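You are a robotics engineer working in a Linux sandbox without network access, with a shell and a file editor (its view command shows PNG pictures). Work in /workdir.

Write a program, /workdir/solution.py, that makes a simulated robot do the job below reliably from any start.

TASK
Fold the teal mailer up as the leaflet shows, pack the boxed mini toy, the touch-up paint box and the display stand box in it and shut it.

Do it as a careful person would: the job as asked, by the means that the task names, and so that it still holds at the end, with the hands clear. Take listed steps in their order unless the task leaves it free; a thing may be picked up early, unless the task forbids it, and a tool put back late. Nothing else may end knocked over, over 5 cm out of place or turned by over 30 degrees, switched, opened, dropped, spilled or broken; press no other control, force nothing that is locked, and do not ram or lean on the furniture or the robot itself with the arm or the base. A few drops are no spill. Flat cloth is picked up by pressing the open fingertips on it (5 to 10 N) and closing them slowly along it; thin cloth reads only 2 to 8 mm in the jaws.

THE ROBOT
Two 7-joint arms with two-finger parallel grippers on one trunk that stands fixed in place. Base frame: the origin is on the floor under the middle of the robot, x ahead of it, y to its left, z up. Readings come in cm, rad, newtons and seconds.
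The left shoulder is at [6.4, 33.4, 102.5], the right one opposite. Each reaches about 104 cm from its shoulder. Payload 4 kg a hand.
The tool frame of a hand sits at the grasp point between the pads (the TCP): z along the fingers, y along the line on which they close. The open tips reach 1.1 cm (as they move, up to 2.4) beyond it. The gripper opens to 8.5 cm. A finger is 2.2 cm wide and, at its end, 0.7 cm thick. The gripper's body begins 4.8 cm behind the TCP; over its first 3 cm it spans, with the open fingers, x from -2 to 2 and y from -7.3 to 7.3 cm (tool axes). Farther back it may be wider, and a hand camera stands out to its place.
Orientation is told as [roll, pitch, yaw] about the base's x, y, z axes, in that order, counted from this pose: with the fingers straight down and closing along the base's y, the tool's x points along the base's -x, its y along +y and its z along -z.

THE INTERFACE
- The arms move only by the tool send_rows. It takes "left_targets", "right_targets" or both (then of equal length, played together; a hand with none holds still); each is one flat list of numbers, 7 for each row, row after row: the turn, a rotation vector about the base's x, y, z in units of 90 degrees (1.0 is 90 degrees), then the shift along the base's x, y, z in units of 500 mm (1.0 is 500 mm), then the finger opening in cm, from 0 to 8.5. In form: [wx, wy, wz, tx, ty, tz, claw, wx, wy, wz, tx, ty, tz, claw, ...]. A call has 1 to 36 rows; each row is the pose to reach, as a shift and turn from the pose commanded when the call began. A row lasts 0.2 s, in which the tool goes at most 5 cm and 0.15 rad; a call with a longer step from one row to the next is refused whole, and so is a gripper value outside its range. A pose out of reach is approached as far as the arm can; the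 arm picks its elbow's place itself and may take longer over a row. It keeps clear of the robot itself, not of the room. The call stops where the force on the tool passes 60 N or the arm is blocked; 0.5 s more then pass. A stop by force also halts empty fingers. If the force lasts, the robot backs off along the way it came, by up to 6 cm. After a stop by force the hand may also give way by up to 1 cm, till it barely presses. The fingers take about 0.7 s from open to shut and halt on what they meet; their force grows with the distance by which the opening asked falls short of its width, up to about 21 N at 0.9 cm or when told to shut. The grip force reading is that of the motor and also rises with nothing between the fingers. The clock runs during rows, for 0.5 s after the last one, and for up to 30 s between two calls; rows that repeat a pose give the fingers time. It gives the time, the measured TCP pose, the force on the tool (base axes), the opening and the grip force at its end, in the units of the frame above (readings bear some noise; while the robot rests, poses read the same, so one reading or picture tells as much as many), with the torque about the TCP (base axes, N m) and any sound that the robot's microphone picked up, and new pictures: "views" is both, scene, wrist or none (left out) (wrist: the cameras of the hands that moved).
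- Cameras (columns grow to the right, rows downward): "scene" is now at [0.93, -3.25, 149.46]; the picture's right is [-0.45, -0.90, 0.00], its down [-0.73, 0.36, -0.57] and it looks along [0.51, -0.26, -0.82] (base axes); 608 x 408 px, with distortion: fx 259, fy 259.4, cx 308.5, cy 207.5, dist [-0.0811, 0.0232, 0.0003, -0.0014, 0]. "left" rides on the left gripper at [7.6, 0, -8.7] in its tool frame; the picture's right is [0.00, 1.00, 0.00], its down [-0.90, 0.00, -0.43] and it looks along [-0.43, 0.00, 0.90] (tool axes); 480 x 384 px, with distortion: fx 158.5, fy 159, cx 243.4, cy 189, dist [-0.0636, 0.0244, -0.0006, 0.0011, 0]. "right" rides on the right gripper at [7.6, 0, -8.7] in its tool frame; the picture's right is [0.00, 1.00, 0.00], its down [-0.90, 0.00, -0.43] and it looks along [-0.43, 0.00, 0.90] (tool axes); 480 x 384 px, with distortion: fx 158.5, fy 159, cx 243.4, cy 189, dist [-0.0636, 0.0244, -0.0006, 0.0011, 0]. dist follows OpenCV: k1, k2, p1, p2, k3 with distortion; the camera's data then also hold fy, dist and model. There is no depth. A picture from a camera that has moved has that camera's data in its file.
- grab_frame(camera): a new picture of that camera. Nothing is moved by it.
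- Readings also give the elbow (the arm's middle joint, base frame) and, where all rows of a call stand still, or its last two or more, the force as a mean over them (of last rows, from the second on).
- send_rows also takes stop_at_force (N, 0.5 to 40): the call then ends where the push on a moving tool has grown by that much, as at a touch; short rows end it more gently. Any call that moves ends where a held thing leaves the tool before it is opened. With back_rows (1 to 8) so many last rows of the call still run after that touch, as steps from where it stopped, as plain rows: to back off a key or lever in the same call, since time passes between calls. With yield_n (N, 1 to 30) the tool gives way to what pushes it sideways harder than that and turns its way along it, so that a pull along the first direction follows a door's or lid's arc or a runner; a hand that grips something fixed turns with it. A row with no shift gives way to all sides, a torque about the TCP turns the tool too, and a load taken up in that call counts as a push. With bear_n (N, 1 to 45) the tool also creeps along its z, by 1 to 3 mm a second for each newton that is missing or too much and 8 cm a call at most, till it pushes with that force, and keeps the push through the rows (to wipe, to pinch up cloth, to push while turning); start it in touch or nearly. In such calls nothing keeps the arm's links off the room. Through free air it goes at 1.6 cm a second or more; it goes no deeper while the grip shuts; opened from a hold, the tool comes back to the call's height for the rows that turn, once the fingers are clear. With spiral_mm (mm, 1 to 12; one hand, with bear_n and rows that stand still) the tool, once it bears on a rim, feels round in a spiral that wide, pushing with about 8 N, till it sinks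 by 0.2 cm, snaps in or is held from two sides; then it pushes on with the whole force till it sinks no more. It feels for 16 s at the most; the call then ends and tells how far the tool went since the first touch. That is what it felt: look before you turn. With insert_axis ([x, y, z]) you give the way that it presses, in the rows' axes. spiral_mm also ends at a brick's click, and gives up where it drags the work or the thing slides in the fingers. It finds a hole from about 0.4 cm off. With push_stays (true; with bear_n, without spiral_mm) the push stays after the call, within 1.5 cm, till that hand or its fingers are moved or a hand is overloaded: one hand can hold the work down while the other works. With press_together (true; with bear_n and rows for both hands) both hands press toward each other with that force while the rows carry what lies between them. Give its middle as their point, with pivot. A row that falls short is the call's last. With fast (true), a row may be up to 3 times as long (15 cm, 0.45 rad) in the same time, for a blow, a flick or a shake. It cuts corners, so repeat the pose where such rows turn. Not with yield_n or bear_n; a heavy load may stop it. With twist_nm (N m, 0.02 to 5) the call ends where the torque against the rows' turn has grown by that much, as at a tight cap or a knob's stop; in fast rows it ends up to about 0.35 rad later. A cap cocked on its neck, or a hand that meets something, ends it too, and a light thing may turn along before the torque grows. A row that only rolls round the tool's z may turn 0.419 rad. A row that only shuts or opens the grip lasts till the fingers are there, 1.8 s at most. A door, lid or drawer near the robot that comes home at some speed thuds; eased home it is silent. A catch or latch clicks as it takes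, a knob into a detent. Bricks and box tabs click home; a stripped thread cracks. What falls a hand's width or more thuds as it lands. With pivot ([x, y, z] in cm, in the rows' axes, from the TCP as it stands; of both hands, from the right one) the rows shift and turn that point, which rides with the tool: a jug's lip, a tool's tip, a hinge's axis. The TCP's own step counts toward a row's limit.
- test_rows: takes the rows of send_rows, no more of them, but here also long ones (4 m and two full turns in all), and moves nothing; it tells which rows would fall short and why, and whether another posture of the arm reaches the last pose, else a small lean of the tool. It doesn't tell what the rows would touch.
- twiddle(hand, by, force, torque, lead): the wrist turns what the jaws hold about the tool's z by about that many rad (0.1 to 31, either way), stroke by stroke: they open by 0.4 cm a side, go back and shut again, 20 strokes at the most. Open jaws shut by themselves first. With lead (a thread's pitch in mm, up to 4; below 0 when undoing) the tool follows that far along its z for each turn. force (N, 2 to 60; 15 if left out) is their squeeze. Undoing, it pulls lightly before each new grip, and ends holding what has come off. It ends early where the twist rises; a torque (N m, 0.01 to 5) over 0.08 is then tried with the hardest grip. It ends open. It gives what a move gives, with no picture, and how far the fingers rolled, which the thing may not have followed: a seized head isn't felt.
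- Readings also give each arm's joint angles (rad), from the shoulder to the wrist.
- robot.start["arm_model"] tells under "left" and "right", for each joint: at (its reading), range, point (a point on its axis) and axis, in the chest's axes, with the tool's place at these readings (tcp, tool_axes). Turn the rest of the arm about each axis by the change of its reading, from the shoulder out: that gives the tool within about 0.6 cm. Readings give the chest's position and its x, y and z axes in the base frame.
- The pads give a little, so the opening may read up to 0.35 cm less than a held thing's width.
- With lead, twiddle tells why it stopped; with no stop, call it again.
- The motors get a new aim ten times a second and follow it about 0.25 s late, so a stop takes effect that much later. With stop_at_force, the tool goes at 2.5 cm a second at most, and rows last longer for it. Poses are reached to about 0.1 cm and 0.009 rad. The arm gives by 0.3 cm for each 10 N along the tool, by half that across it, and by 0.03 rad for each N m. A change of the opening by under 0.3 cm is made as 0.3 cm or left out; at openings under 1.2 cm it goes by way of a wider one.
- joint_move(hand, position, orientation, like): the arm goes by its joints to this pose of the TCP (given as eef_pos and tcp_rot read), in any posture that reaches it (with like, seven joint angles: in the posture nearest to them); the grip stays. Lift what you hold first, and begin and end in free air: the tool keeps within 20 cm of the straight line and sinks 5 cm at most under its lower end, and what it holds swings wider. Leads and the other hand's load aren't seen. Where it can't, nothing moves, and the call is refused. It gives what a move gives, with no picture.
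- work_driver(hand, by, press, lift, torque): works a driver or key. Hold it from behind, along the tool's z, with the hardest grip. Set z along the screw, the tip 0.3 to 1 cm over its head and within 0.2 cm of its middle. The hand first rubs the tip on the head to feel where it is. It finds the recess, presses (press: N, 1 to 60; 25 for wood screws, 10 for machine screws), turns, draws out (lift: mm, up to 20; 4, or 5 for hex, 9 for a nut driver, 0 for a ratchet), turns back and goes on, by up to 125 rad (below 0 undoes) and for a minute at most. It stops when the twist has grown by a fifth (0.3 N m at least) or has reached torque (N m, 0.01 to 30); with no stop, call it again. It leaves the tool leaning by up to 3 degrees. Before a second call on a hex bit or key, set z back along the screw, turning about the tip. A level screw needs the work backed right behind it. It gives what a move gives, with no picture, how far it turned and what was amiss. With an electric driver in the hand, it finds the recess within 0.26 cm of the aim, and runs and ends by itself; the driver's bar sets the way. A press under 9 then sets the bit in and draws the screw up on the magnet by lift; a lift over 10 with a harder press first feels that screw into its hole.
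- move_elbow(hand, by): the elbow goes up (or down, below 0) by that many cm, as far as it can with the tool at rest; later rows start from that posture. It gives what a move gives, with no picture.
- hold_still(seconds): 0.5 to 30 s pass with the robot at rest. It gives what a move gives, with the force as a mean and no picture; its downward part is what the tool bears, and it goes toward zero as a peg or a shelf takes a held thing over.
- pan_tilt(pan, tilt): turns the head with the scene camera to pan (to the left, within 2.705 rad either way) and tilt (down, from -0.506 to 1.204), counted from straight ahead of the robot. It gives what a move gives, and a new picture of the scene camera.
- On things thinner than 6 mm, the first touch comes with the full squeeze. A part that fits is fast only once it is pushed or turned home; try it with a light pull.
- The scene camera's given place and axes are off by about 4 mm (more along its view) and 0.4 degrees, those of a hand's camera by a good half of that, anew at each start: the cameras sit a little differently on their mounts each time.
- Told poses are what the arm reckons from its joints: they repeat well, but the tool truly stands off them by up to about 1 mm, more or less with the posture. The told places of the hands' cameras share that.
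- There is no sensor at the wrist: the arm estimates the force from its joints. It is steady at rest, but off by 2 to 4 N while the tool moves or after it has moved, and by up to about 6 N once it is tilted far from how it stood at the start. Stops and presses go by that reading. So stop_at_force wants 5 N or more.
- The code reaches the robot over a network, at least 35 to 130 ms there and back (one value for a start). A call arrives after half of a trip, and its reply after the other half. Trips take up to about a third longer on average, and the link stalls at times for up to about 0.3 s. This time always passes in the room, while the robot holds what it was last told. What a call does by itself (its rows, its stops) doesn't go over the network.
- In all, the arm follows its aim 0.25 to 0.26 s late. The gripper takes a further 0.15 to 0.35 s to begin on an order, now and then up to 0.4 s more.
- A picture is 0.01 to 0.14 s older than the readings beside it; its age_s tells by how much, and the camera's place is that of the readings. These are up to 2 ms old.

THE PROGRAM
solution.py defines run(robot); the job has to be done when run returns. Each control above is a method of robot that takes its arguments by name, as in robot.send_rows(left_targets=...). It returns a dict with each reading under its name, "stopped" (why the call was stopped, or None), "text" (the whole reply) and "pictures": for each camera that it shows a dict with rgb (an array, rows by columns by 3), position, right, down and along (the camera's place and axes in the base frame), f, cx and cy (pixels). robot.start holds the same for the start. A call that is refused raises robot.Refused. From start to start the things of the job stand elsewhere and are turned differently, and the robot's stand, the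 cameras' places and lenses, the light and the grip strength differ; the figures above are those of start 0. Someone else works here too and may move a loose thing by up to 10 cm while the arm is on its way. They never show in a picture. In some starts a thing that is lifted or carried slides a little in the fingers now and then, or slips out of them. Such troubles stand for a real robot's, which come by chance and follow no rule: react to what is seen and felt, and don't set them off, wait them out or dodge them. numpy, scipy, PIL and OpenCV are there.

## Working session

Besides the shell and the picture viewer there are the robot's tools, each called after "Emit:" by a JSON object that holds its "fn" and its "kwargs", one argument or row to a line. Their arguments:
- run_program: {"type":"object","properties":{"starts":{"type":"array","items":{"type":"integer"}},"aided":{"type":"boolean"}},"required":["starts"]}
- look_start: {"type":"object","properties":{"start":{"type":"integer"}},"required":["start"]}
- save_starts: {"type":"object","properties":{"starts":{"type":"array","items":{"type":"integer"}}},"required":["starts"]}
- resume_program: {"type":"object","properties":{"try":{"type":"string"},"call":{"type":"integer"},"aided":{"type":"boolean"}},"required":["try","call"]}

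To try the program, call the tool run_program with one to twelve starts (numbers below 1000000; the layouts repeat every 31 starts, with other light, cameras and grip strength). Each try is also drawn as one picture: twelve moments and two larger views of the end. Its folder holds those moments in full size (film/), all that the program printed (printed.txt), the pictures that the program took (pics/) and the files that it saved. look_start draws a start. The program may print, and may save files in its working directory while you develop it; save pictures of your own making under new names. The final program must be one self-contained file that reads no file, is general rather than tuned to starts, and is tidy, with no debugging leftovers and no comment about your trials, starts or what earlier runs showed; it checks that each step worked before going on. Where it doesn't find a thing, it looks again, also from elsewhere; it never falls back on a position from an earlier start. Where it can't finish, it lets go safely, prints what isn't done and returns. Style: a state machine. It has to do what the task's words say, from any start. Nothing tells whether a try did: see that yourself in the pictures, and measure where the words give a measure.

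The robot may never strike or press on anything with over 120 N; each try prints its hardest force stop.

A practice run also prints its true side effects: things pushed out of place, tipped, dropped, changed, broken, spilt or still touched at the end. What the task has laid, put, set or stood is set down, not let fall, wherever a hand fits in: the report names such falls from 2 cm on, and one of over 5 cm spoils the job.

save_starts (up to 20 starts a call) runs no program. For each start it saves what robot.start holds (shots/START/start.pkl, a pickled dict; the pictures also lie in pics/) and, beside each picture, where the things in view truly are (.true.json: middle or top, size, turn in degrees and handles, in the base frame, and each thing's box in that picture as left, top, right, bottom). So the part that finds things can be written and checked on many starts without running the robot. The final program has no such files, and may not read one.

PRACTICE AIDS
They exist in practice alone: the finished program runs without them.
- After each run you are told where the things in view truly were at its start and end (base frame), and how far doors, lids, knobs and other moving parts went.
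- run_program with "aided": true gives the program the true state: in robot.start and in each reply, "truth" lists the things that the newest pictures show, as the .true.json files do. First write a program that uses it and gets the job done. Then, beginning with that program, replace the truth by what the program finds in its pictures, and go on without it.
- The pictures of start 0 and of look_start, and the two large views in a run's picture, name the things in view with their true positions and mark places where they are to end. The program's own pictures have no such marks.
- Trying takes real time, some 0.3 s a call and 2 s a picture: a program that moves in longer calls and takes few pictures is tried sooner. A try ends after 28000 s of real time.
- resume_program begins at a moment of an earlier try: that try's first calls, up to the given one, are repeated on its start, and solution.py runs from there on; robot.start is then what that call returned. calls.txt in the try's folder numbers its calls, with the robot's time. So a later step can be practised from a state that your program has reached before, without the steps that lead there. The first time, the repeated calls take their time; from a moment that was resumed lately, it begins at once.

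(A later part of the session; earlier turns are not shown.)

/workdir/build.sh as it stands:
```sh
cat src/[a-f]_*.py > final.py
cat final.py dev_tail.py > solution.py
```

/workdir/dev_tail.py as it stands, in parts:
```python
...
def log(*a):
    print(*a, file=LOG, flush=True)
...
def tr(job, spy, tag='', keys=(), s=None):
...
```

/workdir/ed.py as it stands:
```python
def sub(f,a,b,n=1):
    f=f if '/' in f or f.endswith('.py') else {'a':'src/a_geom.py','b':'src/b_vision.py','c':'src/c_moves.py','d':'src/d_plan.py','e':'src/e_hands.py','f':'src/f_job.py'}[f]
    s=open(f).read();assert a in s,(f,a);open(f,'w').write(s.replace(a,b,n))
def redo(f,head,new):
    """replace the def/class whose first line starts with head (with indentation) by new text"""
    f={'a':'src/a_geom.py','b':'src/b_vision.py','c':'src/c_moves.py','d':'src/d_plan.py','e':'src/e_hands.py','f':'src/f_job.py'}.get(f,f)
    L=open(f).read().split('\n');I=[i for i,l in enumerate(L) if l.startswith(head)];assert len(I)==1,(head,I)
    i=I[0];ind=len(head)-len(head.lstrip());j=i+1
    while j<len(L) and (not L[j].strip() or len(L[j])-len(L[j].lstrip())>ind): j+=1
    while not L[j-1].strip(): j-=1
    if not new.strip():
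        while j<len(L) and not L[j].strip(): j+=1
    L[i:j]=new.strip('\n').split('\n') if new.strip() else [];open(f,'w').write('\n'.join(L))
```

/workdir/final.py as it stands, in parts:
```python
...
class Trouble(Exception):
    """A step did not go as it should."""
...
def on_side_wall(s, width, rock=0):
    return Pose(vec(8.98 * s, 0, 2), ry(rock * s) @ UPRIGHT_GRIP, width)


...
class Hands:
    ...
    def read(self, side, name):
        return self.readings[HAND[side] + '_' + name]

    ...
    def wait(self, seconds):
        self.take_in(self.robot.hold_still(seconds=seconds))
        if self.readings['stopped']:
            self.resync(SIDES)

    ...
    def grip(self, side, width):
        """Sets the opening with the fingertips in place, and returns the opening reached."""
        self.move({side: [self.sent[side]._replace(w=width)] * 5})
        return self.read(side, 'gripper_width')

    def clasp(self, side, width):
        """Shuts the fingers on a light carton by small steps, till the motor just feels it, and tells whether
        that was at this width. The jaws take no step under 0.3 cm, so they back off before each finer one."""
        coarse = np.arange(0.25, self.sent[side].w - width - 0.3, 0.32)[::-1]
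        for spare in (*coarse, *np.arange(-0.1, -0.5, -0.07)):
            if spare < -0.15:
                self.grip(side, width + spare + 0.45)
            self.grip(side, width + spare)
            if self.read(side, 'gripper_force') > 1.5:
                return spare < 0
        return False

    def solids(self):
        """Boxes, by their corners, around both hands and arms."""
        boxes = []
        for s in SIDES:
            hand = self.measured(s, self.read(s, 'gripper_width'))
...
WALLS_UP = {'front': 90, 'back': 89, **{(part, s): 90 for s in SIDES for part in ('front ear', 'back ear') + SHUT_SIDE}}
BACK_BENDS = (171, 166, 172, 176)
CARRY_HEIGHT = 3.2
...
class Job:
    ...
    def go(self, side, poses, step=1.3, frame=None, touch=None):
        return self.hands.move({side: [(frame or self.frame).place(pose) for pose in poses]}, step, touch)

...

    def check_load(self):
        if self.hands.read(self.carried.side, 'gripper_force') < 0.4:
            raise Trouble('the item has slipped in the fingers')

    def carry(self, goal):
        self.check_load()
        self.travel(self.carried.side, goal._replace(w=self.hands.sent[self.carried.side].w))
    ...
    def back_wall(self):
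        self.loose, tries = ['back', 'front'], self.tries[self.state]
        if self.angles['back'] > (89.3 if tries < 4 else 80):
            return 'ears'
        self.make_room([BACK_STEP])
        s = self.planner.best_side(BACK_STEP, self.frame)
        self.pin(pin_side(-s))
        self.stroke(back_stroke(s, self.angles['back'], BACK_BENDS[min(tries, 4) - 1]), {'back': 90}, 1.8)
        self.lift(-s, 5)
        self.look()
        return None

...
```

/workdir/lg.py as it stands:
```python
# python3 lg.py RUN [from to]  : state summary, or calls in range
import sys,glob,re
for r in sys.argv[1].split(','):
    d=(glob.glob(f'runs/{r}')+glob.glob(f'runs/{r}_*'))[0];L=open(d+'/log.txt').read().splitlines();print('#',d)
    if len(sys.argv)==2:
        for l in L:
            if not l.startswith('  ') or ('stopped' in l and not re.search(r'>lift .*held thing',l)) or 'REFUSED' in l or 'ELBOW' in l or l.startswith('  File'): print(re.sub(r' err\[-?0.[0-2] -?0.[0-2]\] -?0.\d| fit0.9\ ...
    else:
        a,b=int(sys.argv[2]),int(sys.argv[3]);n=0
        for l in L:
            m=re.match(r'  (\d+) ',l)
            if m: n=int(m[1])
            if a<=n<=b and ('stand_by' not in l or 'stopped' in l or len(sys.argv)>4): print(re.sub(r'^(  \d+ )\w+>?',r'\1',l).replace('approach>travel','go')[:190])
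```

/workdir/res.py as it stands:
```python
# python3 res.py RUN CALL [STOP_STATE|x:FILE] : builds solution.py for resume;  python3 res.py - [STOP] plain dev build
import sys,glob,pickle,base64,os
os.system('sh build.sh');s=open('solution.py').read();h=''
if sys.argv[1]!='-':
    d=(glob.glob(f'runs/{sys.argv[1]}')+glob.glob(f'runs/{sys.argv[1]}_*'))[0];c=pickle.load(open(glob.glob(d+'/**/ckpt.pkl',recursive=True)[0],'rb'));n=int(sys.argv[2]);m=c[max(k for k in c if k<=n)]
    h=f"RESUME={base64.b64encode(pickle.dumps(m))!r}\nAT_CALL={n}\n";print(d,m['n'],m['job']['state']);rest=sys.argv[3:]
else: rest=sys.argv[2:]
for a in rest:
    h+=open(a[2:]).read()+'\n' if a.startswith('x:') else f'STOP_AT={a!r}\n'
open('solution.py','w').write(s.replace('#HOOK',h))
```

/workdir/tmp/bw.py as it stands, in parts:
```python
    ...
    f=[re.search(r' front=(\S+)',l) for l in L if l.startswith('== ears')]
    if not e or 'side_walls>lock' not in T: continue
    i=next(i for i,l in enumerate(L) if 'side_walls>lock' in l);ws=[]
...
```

```bash
cd /workdir && cat src/b_vision.py
```

```text
# ---------------------------------------------------------------- seeing

def swell(mask, radius):
    return cv2.dilate(mask.astype(np.uint8), np.ones((2 * radius + 1,) * 2, np.uint8)) > 0


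def blobs(mask):
    """The connected parts of a mask, largest first."""
    _, labels, stats, _ = cv2.connectedComponentsWithStats(mask.astype(np.uint8))
    return [labels == i + 1 for i in np.argsort(-stats[1:, cv2.CC_STAT_AREA])[:12]]


def shrink(mask, radius):
    return ~swell(~mask, radius)


def enclosed(mask):
    """A mask with its narrow gaps closed and its holes filled."""
    closed = shrink(swell(mask, 2), 2).astype(np.uint8)
    rims = cv2.findContours(closed, cv2.RETR_EXTERNAL, cv2.CHAIN_APPROX_SIMPLE)[0]
    return cv2.drawContours(closed, rims, -1, 1, cv2.FILLED) > 0


class View:
    """A picture freed of distortion, with its camera and the part of it that the robot may hide."""

    def __init__(self, picture, robot_boxes, camera='scene', mount=np.zeros(6)):
        self.K = vec((picture['f'], 0, picture['cx']), (0, picture.get('fy', picture['f']), picture['cy']), (0, 0, 1))
        self.camera, self.told = camera, (vec(picture['position']), vec(picture['right'], picture['down'], picture['along']))
        self.remount(mount)
        rgb = cv2.undistort(np.ascontiguousarray(picture['rgb'], np.uint8), self.K, vec(picture.get('dist', [0] * 5)))
        self.rgb = cv2.GaussianBlur(rgb.astype(np.float32), (0, 0), 0.6)
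        self.hue, self.saturation, self.value = cv2.split(cv2.cvtColor(self.rgb / 255, cv2.COLOR_RGB2HSV))
        self.hidden = self.region(robot_boxes) | swell(self.value < 0.17, 1)

    def remount(self, mount):
        """Puts the camera off its told place by a shift and a turn, both in its own axes."""
        position, axes = self.told
        self.position, self.axes = position + mount[:3] @ axes, Rotation.from_rotvec(np.radians(mount[3:])).as_matrix() @ axes

    def project(self, points):
        local = (points - self.position) @ self.axes.T
        local[..., 2] = np.maximum(local[..., 2], 0.5)
        return (local @ self.K.T)[..., :2] / local[..., 2:]

    def lift(self, mask, height=0.0):
        """Where the pixels of a mask lie, if they show something at this height over the table."""
        rays = np.c_[columns, rows, np.ones(len(rows))] @ np.linalg.inv(self.K).T @ self.axes
        rays = rays[rays[:, 2] < -0.1]
        return self.position + rays * ((TABLE_Z + height - self.position[2]) / rays[:, 2:])

    def region(self, solids):
        """The pixels that these convex solids, given by their corners, cover."""
        mask = np.zeros(self.value.shape, np.uint8)
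        for corners in solids:
            if ((corners - self.position) @ self.axes[2]).min() > 1.5:
                cv2.fillConvexPoly(mask, cv2.convexHull(np.round(self.project(corners)).astype(np.int32)), 1)
        return mask > 0

    def teal(self):
        red, green, blue = cv2.split(self.rgb)
        return (green - red > 0.14 * (green + red) + 2) & (blue > red)

    def wood(self):
        return (self.hue > 22) & (self.hue < 44) & (self.saturation > 0.44) & (self.value > 0.4) & ~self.hidden

    def mailer_weights(self, leaflet=None, box=False):
        """For each pixel, from 1 (shows the mailer) through 0 (can't tell) to -1 (doesn't).
        Once the mailer is a box, its contents and the print on its lid don't speak against it."""
        teal = self.teal()
        shade = self.rgb[..., 1] - self.rgb[..., 0]
        high, low = (f(shade, np.ones((5, 5), np.uint8)) for f in (cv2.dilate, cv2.erode))
        ramp = np.clip((2 * shade - high - low) / (high - low + 1) * 1.5, -1, 1)
        weights = np.where(swell(teal, 1) & swell(~teal, 2), ramp, 2.0 * teal - 1)
        weights[self.hidden & (weights < 0)] = 0
        if box:
            weights[shrink(enclosed(teal), 1) & (weights < 0)] = 0
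        if leaflet is not None:
            weights[self.region([leaflet]) & (weights > 0)] *= 0.25
        return weights.astype(np.float32)

    def wood_colour(self):
        wood = self.wood()
        return (np.median(self.hue[wood]), np.median(self.saturation[wood])) if wood.sum() > 200 else (32, 0.57)

    def item_colour(self, name):
        """The pixels of an item's colour, which is judged against the wood of the table."""
        hue, saturation = self.wood_colour()
        if name == 'touch-up paint box':
            return (self.hue > 250) & (self.hue < 335) & (self.saturation > 0.2) & (self.value > 0.15)
        if name == 'display stand box':
            return (self.hue > hue + 6.5) & (self.hue < 66) & (self.saturation > saturation - 0.12) & (self.value > 0.3)
        redder = (self.saturation - saturation) / 0.2 + np.minimum((hue - self.hue) / 6, 1)
        return (self.hue > 8) & (self.hue < hue - 1) & (redder > 0.95) & (self.value > 0.3)


class Match:
    """Scores outlines in space by how well they cover what a view shows of a thing."""

    def __init__(self, view, weights, around, zoom):
        self.view, self.zoom = view, zoom
        pixels, size = view.project(around), vec(weights.shape[::-1])
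        self.corner = np.clip(pixels.min(axis=0) - 4, 0, size - 2).astype(int)
        end = np.clip(pixels.max(axis=0) + 4, self.corner + 2, size).astype(int)
        crop = weights[self.corner[1]:end[1], self.corner[0]:end[0]]
        self.weights = cv2.resize(crop, None, fx=zoom, fy=zoom, interpolation=cv2.INTER_LINEAR)

    def draw(self, outlines):
        mask = np.zeros(self.weights.shape, np.uint8)
        pixels = (self.view.project(np.vstack(outlines)) - self.corner + 0.5) * self.zoom - 0.5
        pixels = np.round(np.clip(pixels, -5000, 5000) * 16).astype(np.int32)
        for part in np.split(pixels, np.cumsum([len(o) for o in outlines])[:-1]):
            cv2.fillConvexPoly(mask, cv2.convexHull(part), 1, cv2.LINE_8, 4)
        return mask

    def score(self, outlines):
        mask = self.draw(outlines)
        return cv2.mean(self.weights, mask)[0] * cv2.countNonZero(mask) / self.zoom ** 2

    def agreement(self, outlines):
        """Shared area over joint area of the outlines and the thing seen, and how much of them is in sight."""
        mask, seen = self.draw(outlines) > 0, self.weights > 0.1
        shared = (mask & seen).sum()
        wrong = (mask & (self.weights < -0.3)).sum() + (~mask & (self.weights > 0.3)).sum()
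        return shared / max(1, shared + wrong), (mask & (np.abs(self.weights) > 0.1)).sum() / max(1, mask.sum())


def climb(score, start, steps, rounds=(1, 0.25)):
    """The values near the given ones that score best."""
    best, steps = vec(start), vec(steps)
    for size in rounds:
        simplex = np.vstack([np.zeros(len(best)), np.eye(len(best))]) * size
        best = best + steps * minimize(lambda x: -score(best + steps * x), simplex[0], method='Nelder-Mead',
                                       options=dict(initial_simplex=simplex, xatol=0.03, fatol=0.5,
                                                    maxfev=70 * len(best))).x
    return best


def mailer_outlines(frame, angles):
    return [frame.to_base(outline) for outline in fold(angles).values()]


def mailer_matches(views, frame, angles, leaflet, room, zoom):
    points = np.vstack(list(fold(angles).values()))
    around = frame.to_base(box_corners(points.min(axis=0) - (room, room, 0), points.max(axis=0) + room))
    box = all(angles.get(('inner', s)) for s in SIDES)
    return [Match(view, view.mailer_weights(leaflet, box), around, zoom) for view in views]


def fit_mailer(matches, frame, angles, creases=(), fixed=False):
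    """Refines the mailer's place, unless it is fixed, and the angles of the named creases."""
    def state(values):
        place = frame if fixed else Frame(*values[len(creases):])
        return place, {**angles, **dict(zip(creases, values))}

    def score(values):
        outlines = mailer_outlines(*state(values))
        return sum(m.score(outlines) for m in matches) - 0.5 * np.sum(((values - start) / steps) ** 2)

    start = vec([angles.get(c, 0) for c in creases] + [frame.x, frame.y, frame.yaw] * (not fixed))
    steps = vec([6] * len(creases) + [0.8, 0.8, 3] * (not fixed))
    return state(climb(score, start, steps))


def ear_angles(views, frame, angles):
    """An ear over its strip leaves the mailer's outline as it is, but card that stands is darker than card that lies."""
    def standing(change):
        return [frame.to_base(outline) for name, outline in fold({**angles, **change}).items() if outline[:, 2].max() > 3]
    matches, flat = [], [frame.to_base(fold(angles)['inner', s]) for s in SIDES]
    for view in views:
        teal = view.teal()
        lying = view.value[view.region(flat) & teal]
        if len(lying) > 50:
            weights = np.clip((0.72 - view.value / np.median(lying)) / 0.15, -1, 1)
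            weights = np.where(teal, weights, np.where(view.hidden, 0, -1)).astype(np.float32)
            matches.append(Match(view, weights, np.vstack(standing({}) + flat), 1))
    return {ear: max(range(100, -31, -10), key=lambda angle: sum(m.score(standing({ear: angle})) for m in matches))
            for ear in product(('front ear', 'back ear'), SIDES)}


def search_mailer(view, frames, angles, leaflet):
    """The best of many places for the mailer, refined."""
    matches = mailer_matches([view], frames[0], angles, leaflet, 35, 1)
    shape = list(fold(angles).values())
    ranked = sorted(frames, key=lambda f: -matches[0].score([f.to_base(o) for o in shape]))
    fits = [fit_mailer(matches, frame, angles)[0] for frame in ranked[:3]]
    return max(fits, key=lambda f: matches[0].score(mailer_outlines(f, angles)))


def find_blank(view):
    """The flat blank's place, wherever it is in the view, or None."""
    parts = blobs(view.teal())
    if not parts or parts[0].sum() < 1500:
        return None
    x, y, _ = view.lift(parts[0]).mean(axis=0)
    frames = [Frame(x + dx, y + dy, yaw).moved(0, -4.5)
              for yaw in range(-180, 180, 10) for dx, dy in product((0, -4, 4), repeat=2)]
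    frame = search_mailer(view, frames, {}, None)
    match = Match(view, np.minimum(view.mailer_weights(), 1.0 * swell(parts[0], 2)).astype(np.float32),
                  np.vstack(mailer_outlines(frame, {})), 1)
    fit, in_sight = match.agreement(mailer_outlines(frame, {}))
    return frame if fit > 0.8 and in_sight > 0.4 else None


def blank_rim():
    """Points along the outer edge of the flat blank, and the outward direction at each."""
    outlines, rim = [outline[:, :2].astype(np.float32) for outline in fold({}).values()], []
    for outline in outlines:
        for a, b in zip(outline, np.roll(outline, -1, axis=0)):
            outward = vec(b[1] - a[1], a[0] - b[0]) / length(b - a)
            outward *= np.sign(outward @ (a - outline.mean(axis=0)))
            rim += [((*point, 0), (*outward, 0)) for point in np.linspace(a, b, int(length(b - a) / 0.7) + 2)[1:-1]
                    if max(cv2.pointPolygonTest(o, (point + outward).tolist(), True) for o in outlines) < -0.8]
    return vec(rim).transpose(1, 0, 2)


def trace_rim(view, frame, points, outward):
    """The rim's points that a view shows, the pixels where it shows them and the outward direction there."""
    facing = ((frame.from_base(view.position) - points) * outward).sum(axis=1) > 0
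    points = points + np.outer(~facing, (0, 0, 2 * HALF_CARD))
    pixels, beyond, along = (view.project(frame.to_base(points + 0.2 * way)) for way in (0, outward, outward @ rz(90)))
    across = (along - pixels)[:, ::-1] * (1, -1) / length(along - pixels)[:, None]
    across *= np.sign((across * (beyond - pixels)).sum(axis=1))[:, None]
    line = (pixels[:, None] + np.linspace(-4, 4, 17)[:, None] * across[:, None]).astype(np.float32)
    shade, teal, hidden = (cv2.remap(layer.astype(np.float32), line, None, cv2.INTER_LINEAR, borderValue=1) for layer in (
        view.rgb[..., 1] - view.rgb[..., 0], view.teal(), view.hidden | (view.value == 0)))
    good = (teal[:, :2].min(axis=1) == 1) & (teal[:, -2:].max(axis=1) == 0) & (hidden.max(axis=1) == 0)
    inner, outer = shade[good, :2].mean(axis=1, keepdims=True), shade[good, -2:].mean(axis=1, keepdims=True)
    offset = np.clip((shade[good] - outer) / (inner - outer), 0, 1).sum(axis=1, keepdims=True) / 2 - 4.25
    return points[good], pixels[good] + offset * across[good], across[good]


def tune_cameras(views, frame):
    """How each camera really sits on its mount, and where the flat blank is, from all views of it together."""
    rim, doubt = blank_rim(), np.outer((1, 0.6, 0.6), (0.4, 0.4, 0.7, 0.4, 0.4, 0.4))

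    def settle(values):
        mounts = dict(zip(CAMERAS, values[4:].reshape(3, 6) * doubt))
        for view in views:
            view.remount(mounts[view.camera])
        return mounts, frame.moved(*values[:3])

    def errors(values):
        place = settle(values)[1]
        return np.concatenate([values[3:]] + [
            np.tanh(((view.project(place.to_base(points)) - pixels) * across).sum(axis=1) + 0.3 * values[3])
            for view, (points, pixels, across) in zip(views, traces)])
    found = np.zeros(22)
    for _ in range(4):
        traces = [trace_rim(view, settle(found)[1], *rim) for view in views]
        found = least_squares(errors, found, max_nfev=8).x
    return settle(found)


class Table:
    """The wooden table and the leaflet on it, in a frame at its front left corner."""

    THICKNESS = 2.5
    LEAFLET_WIDTH, LEAFLET_DEPTH, LEAFLET_HEIGHT, LEAFLET_LEAN = 42, 15.5, 28.5, 17

    def __init__(self, view, blank):
        near = swell(view.region(mailer_outlines(blank, {})), 4)
        wood = swell(shrink(view.wood(), 1), 1)
        parts = [part for part in blobs(wood) if (part & near).any()]
        if not parts:
            raise Trouble('the table is not in sight')
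        points = view.lift(np.any(parts, axis=0))
        points = points[length(points - blank.origin) < 65]
        self.frame = Frame(0, 0, self.heading(points, blank.yaw))
        local, eye = self.frame.from_base(points), self.frame.from_base(view.position)
        low, high = np.percentile(local, (0.1, 99.9), axis=0)
        low += np.maximum(low - eye, 0) * self.THICKNESS / eye[2]
        high -= np.maximum(eye - high, 0) * self.THICKNESS / eye[2]
        self.frame = self.frame.moved(*low[:2])
        self.width, self.depth = (high - low)[:2]
        self.find_leaflet(view)

    @staticmethod
    def heading(points, near):
        """The heading for which the most of the table's outline runs along the front and the sides."""
        hull = cv2.convexHull(points[:, :2].astype(np.float32))[:, 0]
        rim = np.vstack([np.linspace(a, b, int(length(b - a) * 2) + 1) for a, b in zip(hull, np.roll(hull, -1, 0))])

        def support(yaw):
            x, y = (rim @ rz(yaw)[:2, :2]).T
            return np.exp(-np.min([x - x.min(), x.max() - x, y - y.min(), y.max() - y], axis=0)).sum()
        return max(near + np.arange(-45, 45, 0.5), key=support)

    def find_leaflet(self, view):
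        """The leaflet is a board that leans back; it shows white where the table would show wood."""
        def board(x, foot, height):
            return self.frame.to_base([(x + end * self.LEAFLET_WIDTH / 2, foot + along * sin(self.LEAFLET_LEAN),
                                        along * cos(self.LEAFLET_LEAN)) for end in SIDES for along in (0, height)])

        def score(values):
            return match.score([board(*values, self.LEAFLET_HEIGHT)]) - 2 * abs(values[0] - self.width / 2) - 2 * values[1]
        wood = view.wood()
        white = (view.saturation < 0.33) & (view.value > 0.8 * np.median(view.value[wood])) & ~view.hidden
        top = self.frame.to_base(box_corners((0, 0, 0), (self.width, self.depth, 0)))
        match = Match(view, ((1.0 * white - wood) * view.region([top])).astype(np.float32), top, 2)
        start = max(product(self.width / 2 + np.arange(-6, 7, 2), self.depth * np.arange(0.6, 0.9, 0.02)), key=score)
        self.leaflet_x, self.leaflet_foot = climb(score, start, (1, 1))
        self.leaflet = board(self.leaflet_x, self.leaflet_foot - 1, self.LEAFLET_HEIGHT + 2)

    def inside(self, points):
        """How far points lie inside the table's free top."""
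        x, y, _ = np.moveaxis(self.frame.from_base(points), -1, 0)
        return np.min([x, self.width - x, y, self.leaflet_foot + 8 - y], axis=0)

    def gap(self, points):
        """How far points are from the leaflet and from the wall behind the table."""
        x, y, z = np.moveaxis(self.frame.from_base(points) - (self.leaflet_x, self.leaflet_foot, 0), -1, 0)
        outside = np.stack([np.abs(x) - self.LEAFLET_WIDTH / 2, z * sin(self.LEAFLET_LEAN) - y * cos(self.LEAFLET_LEAN),
                            z - self.LEAFLET_HEIGHT], axis=-1)
        return np.minimum(box_distance(outside, -100, 0), self.LEAFLET_DEPTH - y) - 0.7


Found = namedtuple('Found', 'frame size quality in_sight close_up', defaults=[False])


def item_patches(view, name, allowed, height):
    """The parts of a view that may show an item. Print and glare cut its colour up, so patches that lie
    close are taken together, both without and with the pale spots that touch them."""
    colour, span = shrink(swell(view.item_colour(name), 1), 1), length(vec(ITEMS[name]))
    pale = (view.saturation < view.wood_colour()[1] - 0.1) & ~view.teal()
    labellings = [cv2.connectedComponents((colour | (pale & (view.value > least))).astype(np.uint8))[1]
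                  for least in (0.85, 0.7, 0.4)]
    patches = [(patch, view.lift(patch, height)) for patch in blobs(colour)]
    patches = [(patch, points.mean(axis=0)) for patch, points in patches if len(points) > 15]
    patches = [(patch, middle) for patch, middle in patches if allowed(middle)]
    for first, middle in patches:
        joined = np.any([patch for patch, other in patches
                         if length(other - middle) < 0.55 * ITEMS[name][1] and patch.sum() > 0.12 * first.sum()], axis=0)
        yield joined
        for labels in labellings:
            grown = np.isin(labels, labels[joined])
            if 1.03 < grown.sum() / joined.sum() < 15 and length(view.lift(grown, height) - middle).max() < 1.3 * span:
                joined = grown
                yield joined


def find_item(view, name, allowed, floor=0.0):
    """Where an item lies in a view, flat or on its side, among the places that pass the test 'allowed'; or None."""
    (width, depth, height), hidden, results = ITEMS[name], view.hidden | swell(view.teal(), 1), []
    for patch in item_patches(view, name, allowed, floor + height / 2):
        x, y, _ = view.lift(patch, floor + height / 2).mean(axis=0)
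        solid = np.zeros(patch.shape, np.uint8)
        cv2.fillConvexPoly(solid, cv2.convexHull(cv2.findNonZero(patch.astype(np.uint8))), 1)
        weights = cv2.GaussianBlur(np.where(hidden, solid, 2.0 * solid - 1).astype(np.float32), (0, 0), 0.7)
        match = Match(view, weights, Frame(x, y, 0).to_base(box_corners((-8, -8, 0), (8, 8, 6))), 3)
        for size, doubt in (((width, depth, height), 1), ((height, depth, width), 0.85)):
            corners = item_corners(size) + (0, 0, floor)

            def outline(values):
                blur = np.clip(values[3], -0.15, 0.35) * np.sign(corners - corners.mean(axis=0))
                return [Frame(*values[:3]).to_base(corners + blur)]

            def score(values):
                return match.score(outline(values))
            best = climb(score, max(((x, y, yaw, 0.1) for yaw in range(0, 180, 10)), key=score), (0.6, 0.6, 10, 0.15))
            fit, in_sight = match.agreement(outline(best))
            results.append(Found(Frame(*best[:3]), size, fit * doubt, in_sight))
    best = max(results, key=lambda found: found.quality * found.in_sight, default=None)
    return best if best and best.quality > 0.55 else None


def trust(found):
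    return found.quality * min(1, found.in_sight / 0.88) if found else 0


def fit_top(view, found):
    """Refines an item's place, seen from close by, by the edges of its top, which shade and glare don't shift.
    The worse its colour has shown it, the wider the search."""
    corners = item_corners(found.size)[[1, 3, 7, 5]]
    edges = list(zip(corners, np.roll(corners, -1, axis=0)))
    rim = np.vstack([np.linspace(a, b, 24)[2:-2] for a, b in edges])
    outward = np.repeat([(a + b) * (1, 1, 0) / length((a + b)[:2]) for a, b in edges], 20, axis=0)

    def contrast(shifts, yaw):
        points = [(rim + way * outward) @ rz(yaw).T + shifts[:, None] for way in (-0.13, 0.13)]
        inner, outer = (cv2.remap(view.rgb, view.project(found.frame.to_base(p)).astype(np.float32), None, cv2.INTER_LINEAR)
                        for p in points)
        return 10 * np.sqrt(length(inner - outer)).sum(axis=1)
    reach, swing = (0.75, 12) if found.quality > 0.85 else (2.1, 54)
    grid = vec(list(product(*[np.arange(-reach, reach + 0.1, 0.15)] * 2, [0])))
    yaws = np.arange(-swing, swing + 1, 3)
    scores = vec([contrast(grid, yaw) for yaw in yaws])
    turned, shifted = np.unravel_index(scores.argmax(), scores.shape)
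    best = climb(lambda values: contrast(vec([(*values[:2], 0)]), values[2])[0],
                 (*grid[shifted, :2], yaws[turned]), (0.1, 0.1, 1.5))
    return found._replace(frame=found.frame.moved(*best))
```

```bash
cd /workdir && python3 - <<'E'
import glob,re
for d in sorted(glob.glob('runs/049*')+glob.glob('runs/05[78]*_start*')+glob.glob('runs/06[12]*_start*')):
    try: L=open(d+'/log.txt').read().splitlines()
    except: continue
    b=[re.search(r'back=(\S+)',l)[1] for l in L if l.startswith('== back wall') and 'back=' in l]
    be=[re.search(r'beR=0/(\S+)',l)[1] for l in L if l.startswith('== back wall') and 'beR=' in l]
    e=[re.search(r'back=(\S+)',l)[1]+' f'+re.search(r'front=(\S+)',l)[1] for l in L if l.startswith('== ears') and 'back=' in l]
    # clicks
    locks=[];n=0
    for l in L:
        if '>lock>wait' in l: n+=1
        if 'click' in l: locks.append(str(n)+('r' if '>lock>wait' not in l else ''))
        if l.startswith('== side'): locks.append('|%d'%n);n=0
    print(d[5:],b,be,e[-1:], ' '.join(locks))
E
```

```text
049_start10 ['89/87', '97/96'] ['-16', '-37'] ['85/83 f80/77'] 0r |1 0r |1
049_start14 ['87/87', '96/96'] ['-15', '-36'] ['83/83 f79/75'] 0r |1 0r |1
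049_start15 ['92/91'] ['-26'] ['79/78 f81/77'] 0r |1 0r |1
049_start16 ['89/87', '97/97'] ['-16', '-37'] ['83/83 f80/77'] 0r |1 0r |1
049_start17 ['89/87', '96/96'] ['-16', '-36'] ['84/83 f80/77'] 0r |1 0r |1
049_start18 ['89/87', '98/97'] ['-16', '-37'] ['83/82 f80/76'] 0r |1 0r |1
049_start4 ['93/91'] ['-27'] ['82/81 f78/76'] 0r |1 0r |1
049_start6 ['88/87', '97/97'] ['-16', '-37'] ['83/83 f78/75'] 0r |1 0r |1
049_start7 ['89/87', '96/96'] ['-15', '-34'] ['83/82 f78'] 0r |1 0r |1
049_start9 ['88/87', '96/96'] ['-15', '-36'] ['84/83 f80/77'] 0r |1 0r |1
057_start0 ['90/90'] ['-22'] ['79/78 f79/75'] 0r |1 0r |1
057_start11 [] [] [] 
057_start12 ['87/86', '90/89'] ['-12', '-18'] ['79/79 f76/73'] 0r |1 0r |1
057_start13 ['91/89'] ['-22'] ['80/79 f79'] 0r |1 0r |1
057_start20 ['93/92'] ['-30'] ['81/81 f79/76'] 0r |1 0r |1
057_start22 ['89/88', '90/92'] ['-17', '-24'] ['81/80 f81/76'] 0r |1 0r |1
057_start23 ['88/87', '93/92'] ['-15', '-24'] ['81/79 f79/76'] 0r |1 0r |1
057_start24 ['87/87', '93/92'] ['-14', '-24'] ['82/81 f81/77'] 0r |1 0r |1
057_start25 ['89/88', '93/92'] ['-16', '-25'] ['83/81 f79/76'] 0r |1 0r |1
057_start5 ['91/90'] ['-24'] ['84 f73/85'] |0 |0 |0 |0 |0 |0 |0
058_start19 ['86/87', '91/91'] ['-14', '-22'] ['87/86 f81/76'] 
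058_start26 ['89/87', '91/91'] ['-15', '-21'] ['81/79 f81/76'] 0r |1 0r |1
058_start27 ['90/88'] ['-17'] ['80/79 f78/76'] 0r |1 0r |1
058_start28 ['88/87', '93/91'] ['-14', '-23'] ['81/80 f80/78'] 0r |1 0r |1
058_start29 ['88/87', '91/91'] ['-14', '-21'] ['80/79 f80/77'] 0r |1 0r |1
058_start30 ['89/88', '93/93'] ['-17', '-26'] ['82/82 f79/75'] 0r |1 0r |1
058_start36 ['91/89'] ['-22'] ['81/80 f80/76'] 0r |1 0r |1
058_start39 ['89/87', '93/92'] ['-16', '-25'] ['82/81 f80/76'] 0r |1 0r |1
058_start42 ['89/88', '91/90'] ['-18', '-20'] ['80/80 f75/67'] 0r |1 0r |1
058_start44 ['89/87', '94/92'] ['-16', '-25'] ['82/81 f78/75'] 0r |1 0r |1
061_start31 ['87/87', '91/91'] ['-15', '-22'] ['81/80 f79/76'] 0r |1 0r |1
061_start32 ['88/87', '93/92'] ['-15', '-23'] ['82/81 f79/76'] 0r |1 0r |1
061_start33 ['88/87', '94/92'] ['-15', '-25'] ['82/81 f78/76'] 0r |1 0r |1
061_start34 ['88/87', '91/91'] ['-14', '-22'] ['81/80 f80/76'] 0r |1 0r |1
061_start35 ['88/88', '93/93'] [] ['82/80 f81/77'] 0r |1 0r |1
061_start45 ['88/88', '93/93'] [] ['82/81 f80/77'] 0r |1 0r |1
061_start50 ['86/87', '91/91'] ['-14', '-21'] ['80/80 f82/78'] 0r |1 0r |1
061_start52 ['89/87', '94/92'] ['-16', '-26'] ['82/80 f79/76'] 0r |1 |3 |1 |3 |1 |2 |3
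061_start54 ['87/86', '92/91'] ['-14', '-22'] ['83/81 f79/76'] 0r |1 0r |1
061_start73 ['89/88', '92/91'] ['-18', '-23'] ['80/80 f80/73'] 0r |1 0r |1
062_start37 ['88/87', '92/92'] [] ['82/80 f80/76'] 0r |1 0r |1
062_start38 ['91/90'] ['-22'] ['80/79 f79/76'] 0r |1 0r |1
062_start40 ['89/87', '93/92'] ['-16', '-25'] ['82/81 f80/77'] 0r |1 0r |1
062_start41 ['89/87', '92/91'] ['-16', '-23'] ['81/80 f80/78'] 0r |1 0r |1
062_start43 ['90/89'] ['-19'] ['79/78 f77/72'] |3 |0 |0 |0 |0 |0 |0
062_start49 ['89/88'] ['-17'] ['79/78 f79/75'] |3 |0 |0 |0 |0 |0 |0
062_start67 ['89/87', '91/91'] ['-21'] ['82/80 f79/76'] 0r |1 0r |1
062_start75 ['89/87', '94/92'] ['-16', '-25'] ['82/80 f81/77'] 0r |1 0r |1
062_start81 ['86/86', '90/90'] ['-12', '-20'] ['80/80 f108/79'] |0 |3 |0 |0 |0 |0 |0
062_start83 ['89/88', '93/92'] ['-16', '-24'] ['81/80 f80/77'] 0r |1 0r |1
```

```bash
cd /workdir && python3 lg.py 062_start49 | tail -22; python3 lg.py 062_start49 185 262
```

```text
== clear the way 34-60 M(59.0 -0.2 -25) stand[0.2 -0.0]-3 mini[-0.2 -0.2]0 paint[-0.2 -0.4]-3
== overhang 60-71 M(55.5 -3.6 -24)
== back crease 71-91 M(55.3 -3.6 -24) back=29/29
== front wall 91-107 M(55.3 -3.5 -23) front=88/84 back=29/29
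== work place 107-122 M(55.9 5.3 -73) front=87/84 back=29/29
== back wall 122-138 M(55.4 5.0 -71) front=85/84 back=89/88
== ears 138-159 M(55.4 5.2 -70) front=79/75 back=79/78
== ears 159-181 M(55.4 5.1 -70) front=79/75 back=79/78
== side walls 181-240 M(55.5 5.0 -70) front=88/85 back=86/84 oL=12/13 tL=23/36 iL=81/65
!! side walls 270 Trouble('the side wall is not in the fingers')
== side walls 240-270 M(55.5 5.0 -70) front=88/90 back=90/85 oL=12/6 tL=23/46 iL=81/83
!! side walls 309 Trouble('the side wall is not in the fingers')
== side walls 281-309 M(55.6 4.8 -70) front=87/90 back=90/84 oL=12/7 tL=31/45 iL=78/84
!! side walls 347 Trouble('the side wall is not in the fingers')
== side walls 320-347 M(55.8 5.1 -71) front=87/90 back=90/84 oL=12/10 tL=33/46 iL=76/84
!! side walls 385 Trouble('the side wall is not in the fingers')
== side walls 358-385 M(56.1 4.9 -71) front=87/90 back=90/84 feL=80/90 beL=80/90 oL=12/10 tL=33/45 iL=75/85
!! side walls 423 Trouble('the side wall is not in the fingers')
== side walls 396-423 M(56.1 4.8 -71) front=87/90 back=90/84 feL=80/90 beL=80/90 oL=11/11 tL=34/45 iL=75/85
!! side walls 461 Trouble('the side wall is not in the fingers')
== side walls 434-461 M(56.3 4.8 -71) front=87/90 back=90/84 feL=80/90 beL=80/90 oL=11/11 tL=34/45 iL=75/83
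real 1766 s
# runs/062_start49
  185 square_back_wall>pin>press r4 p[18.4 0.5 0.8] F[-1 -4 24] w6.73
  186 square_back_wall>stroke>get_ready>travel>follow l15 p[-12.7 13.3 16.4] F[-2 0 -0] w0.00
  188 square_back_wall>stroke l9 p[-12.7 6.0 13.5] F[1 1 -0] w0.00
  189 square_back_wall>stroke>wait r0 p[18.4 0.6 0.7] F[-1 -4 24] w6.73 l0 p[-12.7 6.0 13.5] F[-0 1 0] w0.00
  190 square_back_wall>stroke l6 p[-12.7 12.4 16.6] F[0 0 -1] w0.00
  191 square_back_wall>lift r2 p[18.5 0.2 5.0] F[2 -1 -1] w6.50 stopped in row 2 (right hand): the held thing left the tool; the commanded pose is now the measured one
  192 square_back_wall>lift r1 p[18.5 0.2 5.0] F[1 -1 -1] w6.50
  195 hold_front_wall>go>follow r9 p[3.7 -7.2 11.5] F[2 -2 -2] w4.52
  197 hold_front_wall>approach>get_ready>travel>follow r3 p[3.7 -7.2 8.5] F[0 -0 -0] w4.52
  199 hold_front_wall r6 p[3.7 -6.2 4.1] F[2 -1 1] w0.27
  200 hold_front_wall>grip r5 p[3.7 -6.2 4.1] F[2 -2 2] w0.27
  201 roll>get_ready>travel>follow l15 p[-25.1 0.3 6.6] F[-2 0 1] w0.00
  202 roll>get_ready>travel>follow l5 p[-26.1 -0.0 2.0] F[-2 1 1] w0.00
  204 roll r5 p[4.3 -6.3 6.3] F[2 -1 -4] w0.27
  205 roll l4 p[-21.4 -0.1 1.9] F[-3 1 0] w0.00
  206 roll r5 p[3.7 -6.3 4.1] F[2 0 -0] w0.27 l5 p[-20.2 -0.1 4.4] F[-3 0 -1] w0.00
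  207 roll l11 p[-9.9 -0.1 11.5] F[0 1 -1] w0.00
  208 roll l22 p[-8.9 -0.2 2.0] F[4 1 -1] w1.60
  209 roll>grip l5 p[-9.0 -0.1 2.0] F[2 -0 -1] w0.91
  210 lock l1 p[-9.0 -0.1 2.0] F[2 -0 -1] w0.91
  211 lock l12 p[-9.0 -0.1 2.0] F[1 -1 -2] w0.91
  212 lock>grip l6 p[-9.0 -0.1 2.1] F[1 -1 -2] w3.00
  213 lock l6 p[-8.6 0.9 8.5] F[-0 -0 -2] w0.00
  214 lock l8 p[-7.9 1.0 7.1] F[3 -2 27] w0.00
  215 lock>wait r0 p[3.6 -6.3 4.1] F[-2 -0 0] w0.27 l0 p[-7.9 1.0 7.0] F[3 -2 26] w0.00
  216 lock l3 p[-8.6 1.0 8.4] F[0 0 -2] w0.00
  217 lock l7 p[-9.1 -0.1 2.1] F[-2 0 1] w4.98
  218 lock l3 p[-9.0 -0.2 2.1] F[2 -1 -2] w0.27
  219 lock l12 p[-9.0 -0.1 2.1] F[-2 -3 -2] w0.30
  220 lock>grip l6 p[-9.0 -0.1 2.1] F[-1 -0 -2] w2.96
  221 lock l6 p[-8.7 0.9 8.5] F[-1 -1 -3] w0.00
  222 lock l8 p[-8.7 0.9 5.0] F[1 -1 -3] w0.00
  223 lock>wait r0 p[3.7 -6.3 4.1] F[1 -0 2] w0.27 l0 p[-8.7 0.9 5.0] F[1 -1 -3] w0.00
  224 lock l3 p[-8.7 0.9 8.5] F[-0 -2 -4] w0.00
  225 lock l7 p[-8.8 -0.1 2.3] F[5 0 0] w5.17
  226 lock l3 p[-8.9 -0.2 2.3] F[2 -3 4] w0.27
  227 lock l12 p[-9.0 -0.2 2.1] F[1 -2 0] w0.27
  228 lock>grip l6 p[-9.0 -0.1 2.2] F[3 -0 -1] w3.04
  229 lock l6 p[-8.7 1.0 8.4] F[-0 0 -2] w0.00
  230 lock l9 p[-8.7 1.0 4.6] F[0 -1 0] w0.00
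  231 lock>wait r0 p[3.7 -6.3 4.1] F[-0 -2 2] w0.27 l0 p[-8.7 1.0 4.6] F[0 -1 0] w0.00
  232 lock l4 p[-8.7 0.9 8.6] F[-1 -0 -3] w0.00
  233 lock l7 p[-8.9 0.0 2.4] F[2 2 3] w5.02
  234 lift l3 p[-9.1 -0.1 10.1] F[0 -0 -4] w5.02
  235 release_front_wall r10 p[3.7 -7.2 10.0] F[3 -1 -2] w4.52
== side walls 181-240 t497 M(55.5 5.0 -70) err[0.1 0.1] 0.8 front=88/85 back=86/84 oL=12/13 tL=23/36 iL=81/65
  241 square_back_wall>pin>go>follow r9 p[18.5 0.6 10.0] F[3 -2 -3] w6.54
  243 square_back_wall>pin>approach>get_ready>travel>follow r4 p[18.4 0.6 1.4] F[1 -1 -1] w6.54
  244 square_back_wall>pin>press r4 p[18.4 0.6 0.7] F[1 -5 26] w6.76
  245 square_back_wall>stroke>get_ready>travel>make_way>follow l8 p[-30.9 -4.0 23.9] F[-0 -0 -0] w0.00
  246 square_back_wall>stroke>get_ready>travel>make_way>unwind r0 p[18.4 0.6 0.7] F[1 -5 26] w6.76 l0 p[-35.1 -5.9 26.9] F[0 -0 -1] w0.00
  247 square_back_wall>stroke>get_ready>travel>follow l18 p[-12.7 11.4 16.9] F[-3 -0 -1] w0.00
  249 square_back_wall>stroke l8 p[-12.7 6.1 13.5] F[-1 1 -1] w0.00
  250 square_back_wall>stroke>wait r0 p[18.4 0.6 0.7] F[1 -5 26] w6.76 l0 p[-12.7 6.1 13.5] F[-2 1 -0] w0.00
  251 square_back_wall>stroke l6 p[-12.7 12.6 16.6] F[-1 0 -1] w0.00
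  252 square_back_wall>lift r2 p[18.5 0.2 5.0] F[2 -1 -2] w6.54 stopped in row 2 (right hand): the held thing left the tool; the commanded pose is now the measured one
  253 square_back_wall>lift r1 p[18.5 0.2 5.0] F[1 -1 -2] w6.54
  256 hold_front_wall>go>follow r9 p[3.7 -6.5 11.5] F[3 -1 -0] w4.48
  258 hold_front_wall>approach>get_ready>travel>follow r3 p[3.7 -6.4 8.4] F[1 -1 -0] w4.48
  260 hold_front_wall r6 p[3.7 -6.3 4.0] F[2 -1 -1] w0.27
  261 hold_front_wall>grip r5 p[3.7 -6.3 4.0] F[2 -1 -1] w0.27
  262 roll>get_ready>travel>follow l13 p[-24.8 0.5 8.2] F[-1 0 1] w0.00
```

```bash
cd /workdir && for r in 062_start83 062_start38 062_start43 062_start81 057_start0 058_start27 061_start52; do echo $r; grep "side_walls>\(lock\|roll>grip\)" runs/$r/log.txt | head -9 | cut -c1-130 | sed 's/side_walls>//' | grep -v "lock>grip\|lock l6\|lock r6\|lock l1 \|lock r1 "; done
```

```text
062_start83
  170 roll>grip l5 p[-9.1 0.1 2.3] F[-0 -0 5] w0.92
  172 lock l12 p[-9.0 0.0 2.1] F[-4 -4 5] w0.92 heard: click, click
  175 lock l8 p[-8.3 1.2 6.6] F[-2 -3 21] w0.00
  176 lock>wait r0 p[3.7 -6.2 4.1] F[2 0 2] w0.29 l0 p[-8.3 1.2 6.6] F[-2 -3 21] w0.00
  177 lock l3 p[-8.6 1.0 8.3] F[-1 0 -0] w0.00
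  201 roll>grip r5 p[9.0 0.0 2.3] F[0 0 10] w0.92
062_start38
  202 roll>grip l5 p[-9.1 0.0 2.2] F[2 -3 4] w0.92
  204 lock l12 p[-9.1 0.1 2.1] F[-0 -5 4] w0.92 heard: click, click
  207 lock l8 p[-8.4 1.1 6.6] F[2 -7 23] w0.00
  208 lock>wait r0 p[3.6 -6.3 4.0] F[0 0 2] w0.28 l0 p[-8.4 1.1 6.6] F[2 -6 22] w0.00
  209 lock l3 p[-8.6 0.9 8.5] F[2 -2 -6] w0.00
  231 roll>grip r5 p[9.0 0.1 2.4] F[0 -3 9] w0.92
062_start43
  194 roll>grip l5 p[-8.9 0.1 1.8] F[2 2 -1] w0.92
  196 lock l12 p[-8.9 0.1 2.0] F[1 -2 2] w0.92
  199 lock l8 p[-7.7 1.0 7.2] F[3 -2 24] w0.00
  200 lock>wait r0 p[3.7 -6.3 4.0] F[-0 -0 0] w0.28 l0 p[-7.7 1.1 7.1] F[3 -2 23] w0.00
  201 lock l3 p[-8.5 1.0 8.3] F[1 0 -0] w0.00
  202 lock l7 p[-8.7 0.1 2.3] F[-0 0 5] w5.00
062_start81
  321 roll>grip l5 p[-8.9 -0.1 2.0] F[2 -0 0] w0.92 stopped in row 1 (left hand): the held thing left the tool; the com
  322 roll>grip l4 p[-8.9 -0.0 2.0] F[3 1 0] w0.92
  324 lock l12 p[-8.9 0.0 2.0] F[3 -2 0] w0.92
  327 lock l8 p[-8.6 1.0 7.0] F[9 -2 46] w0.00
  328 lock>wait r0 p[3.7 -6.2 4.0] F[-4 2 -1] w0.33 l0 p[-8.6 1.1 6.9] F[6 -2 40] w0.00
  329 lock l3 p[-8.6 1.1 8.4] F[1 -1 -0] w0.00
057_start0
  203 lock l12 p[-9.1 -0.0 2.0] F[1 1 -2] w0.94
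  206 lock l8 p[-8.5 1.0 6.8] F[-6 -3 22] w0.00 heard: click, click
  207 lock>wait r0 p[3.7 -6.3 4.0] F[3 2 -0] w0.29 l0 p[-8.5 1.0 6.8] F[-6 -3 22] w0.00
  208 lock l3 p[-8.7 1.0 8.4] F[0 2 -1] w0.00
  233 lock r13 p[9.0 0.1 2.1] F[1 0 4] w0.97
058_start27
  182 lock l12 p[-9.0 0.1 1.9] F[-1 -0 -3] w0.93
  185 lock l8 p[-8.3 1.1 6.6] F[-1 -3 22] w0.00 heard: click, click
  186 lock>wait r0 p[3.7 -6.2 4.0] F[-1 1 2] w0.29 l0 p[-8.3 1.1 6.6] F[-1 -3 23] w0.00
  187 lock l3 p[-8.6 1.0 8.3] F[1 -1 -3] w0.00
  211 lock r13 p[9.0 0.1 2.2] F[-2 -1 7] w0.93
061_start52
  170 lock l13 p[-9.1 0.1 2.0] F[-1 -1 4] w0.91
  171 lock l12 p[-9.0 -0.0 1.9] F[-5 -1 1] w0.96 heard: click, click
  174 lock l8 p[-8.3 1.2 6.6] F[-2 -4 26] w0.00
  175 lock>wait r0 p[3.6 -6.3 4.1] F[0 -0 -2] w0.29 l0 p[-8.1 1.0 6.2] F[-1 -0 2] w0.00 stopped (left hand): the force 
  176 lock l3 p[-8.1 1.1 9.3] F[-2 -1 -0] w0.00
```

```bash
cd /workdir && cat > tmp/e1.py <<'E'
from ed import *
redo('e','    def clasp(','''
    def clasp(self, side, width):
        """Shuts the fingers on a light carton by small steps, till the motor just feels it, and tells whether
        that was at this width. The jaws take no step under 0.3 cm, so they back off before each finer one."""
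        for spare in np.arange(0.25, self.sent[side].w - width - 0.3, 0.32)[::-1]:
            self.grip(side, width + spare)
            if self.read(side, 'gripper_force') > 1.5:
                return False
        for squeeze in (0.1, 0.1, 0.12, 0.15):
            self.grip(side, width - squeeze)
            self.wait(0.5)
            if self.read(side, 'gripper_force') > 0.55:
                return True
            self.grip(side, width + 0.3)
        return False
''')
redo('f','    def check_load(','''
    def check_load(self):
        side = self.carried.side
        if self.hands.read(side, 'gripper_force') < 0.4 and self.hands.read(side, 'gripper_width') < self.carried.width - 0.03:
            raise Trouble('the item has slipped in the fingers')
''')
sub('f','BACK_BENDS = (171, 166, 172, 176)','BACK_BENDS = (171, 168, 171, 175)')
sub('f',"(89.3 if tries < 4 else 80)","(92 if tries < 4 else 89 if tries < 5 else 80)")
E
PYTHONPATH=. python3 tmp/e1.py
cat > x1.py <<'E'
def experiment(job, spy):
    h = job.hands; s = -1; K = [('outer', s), ('top', s), ('inner', s), 'back', 'front']
    h.clicks = 0
    tr(job, spy, 'start', K, s)
    for lo, hi in ((-12, 16), (-16, 22), (-16, 22), (-20, 26)):
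        h.grip(s, 1.4)
        job.go(s, [on_side_wall(s, 1.4, lo)], 0.6)
        h.grip(s, 0)
        tr(job, spy, f'lo{lo}', K, s)
        job.go(s, [on_side_wall(s, 0, r) for r in (hi, hi)], 0.4)
        tr(job, spy, f'hi{hi}', K, s)
        if h.clicks: break
    job.go(s, [on_side_wall(s, 0, 0)], 0.4)
    tr(job, spy, 'end', K, s)
E
python3 res.py 062_start49 211 x:x1.py
```

```text
runs/062_start49 181 ears
```

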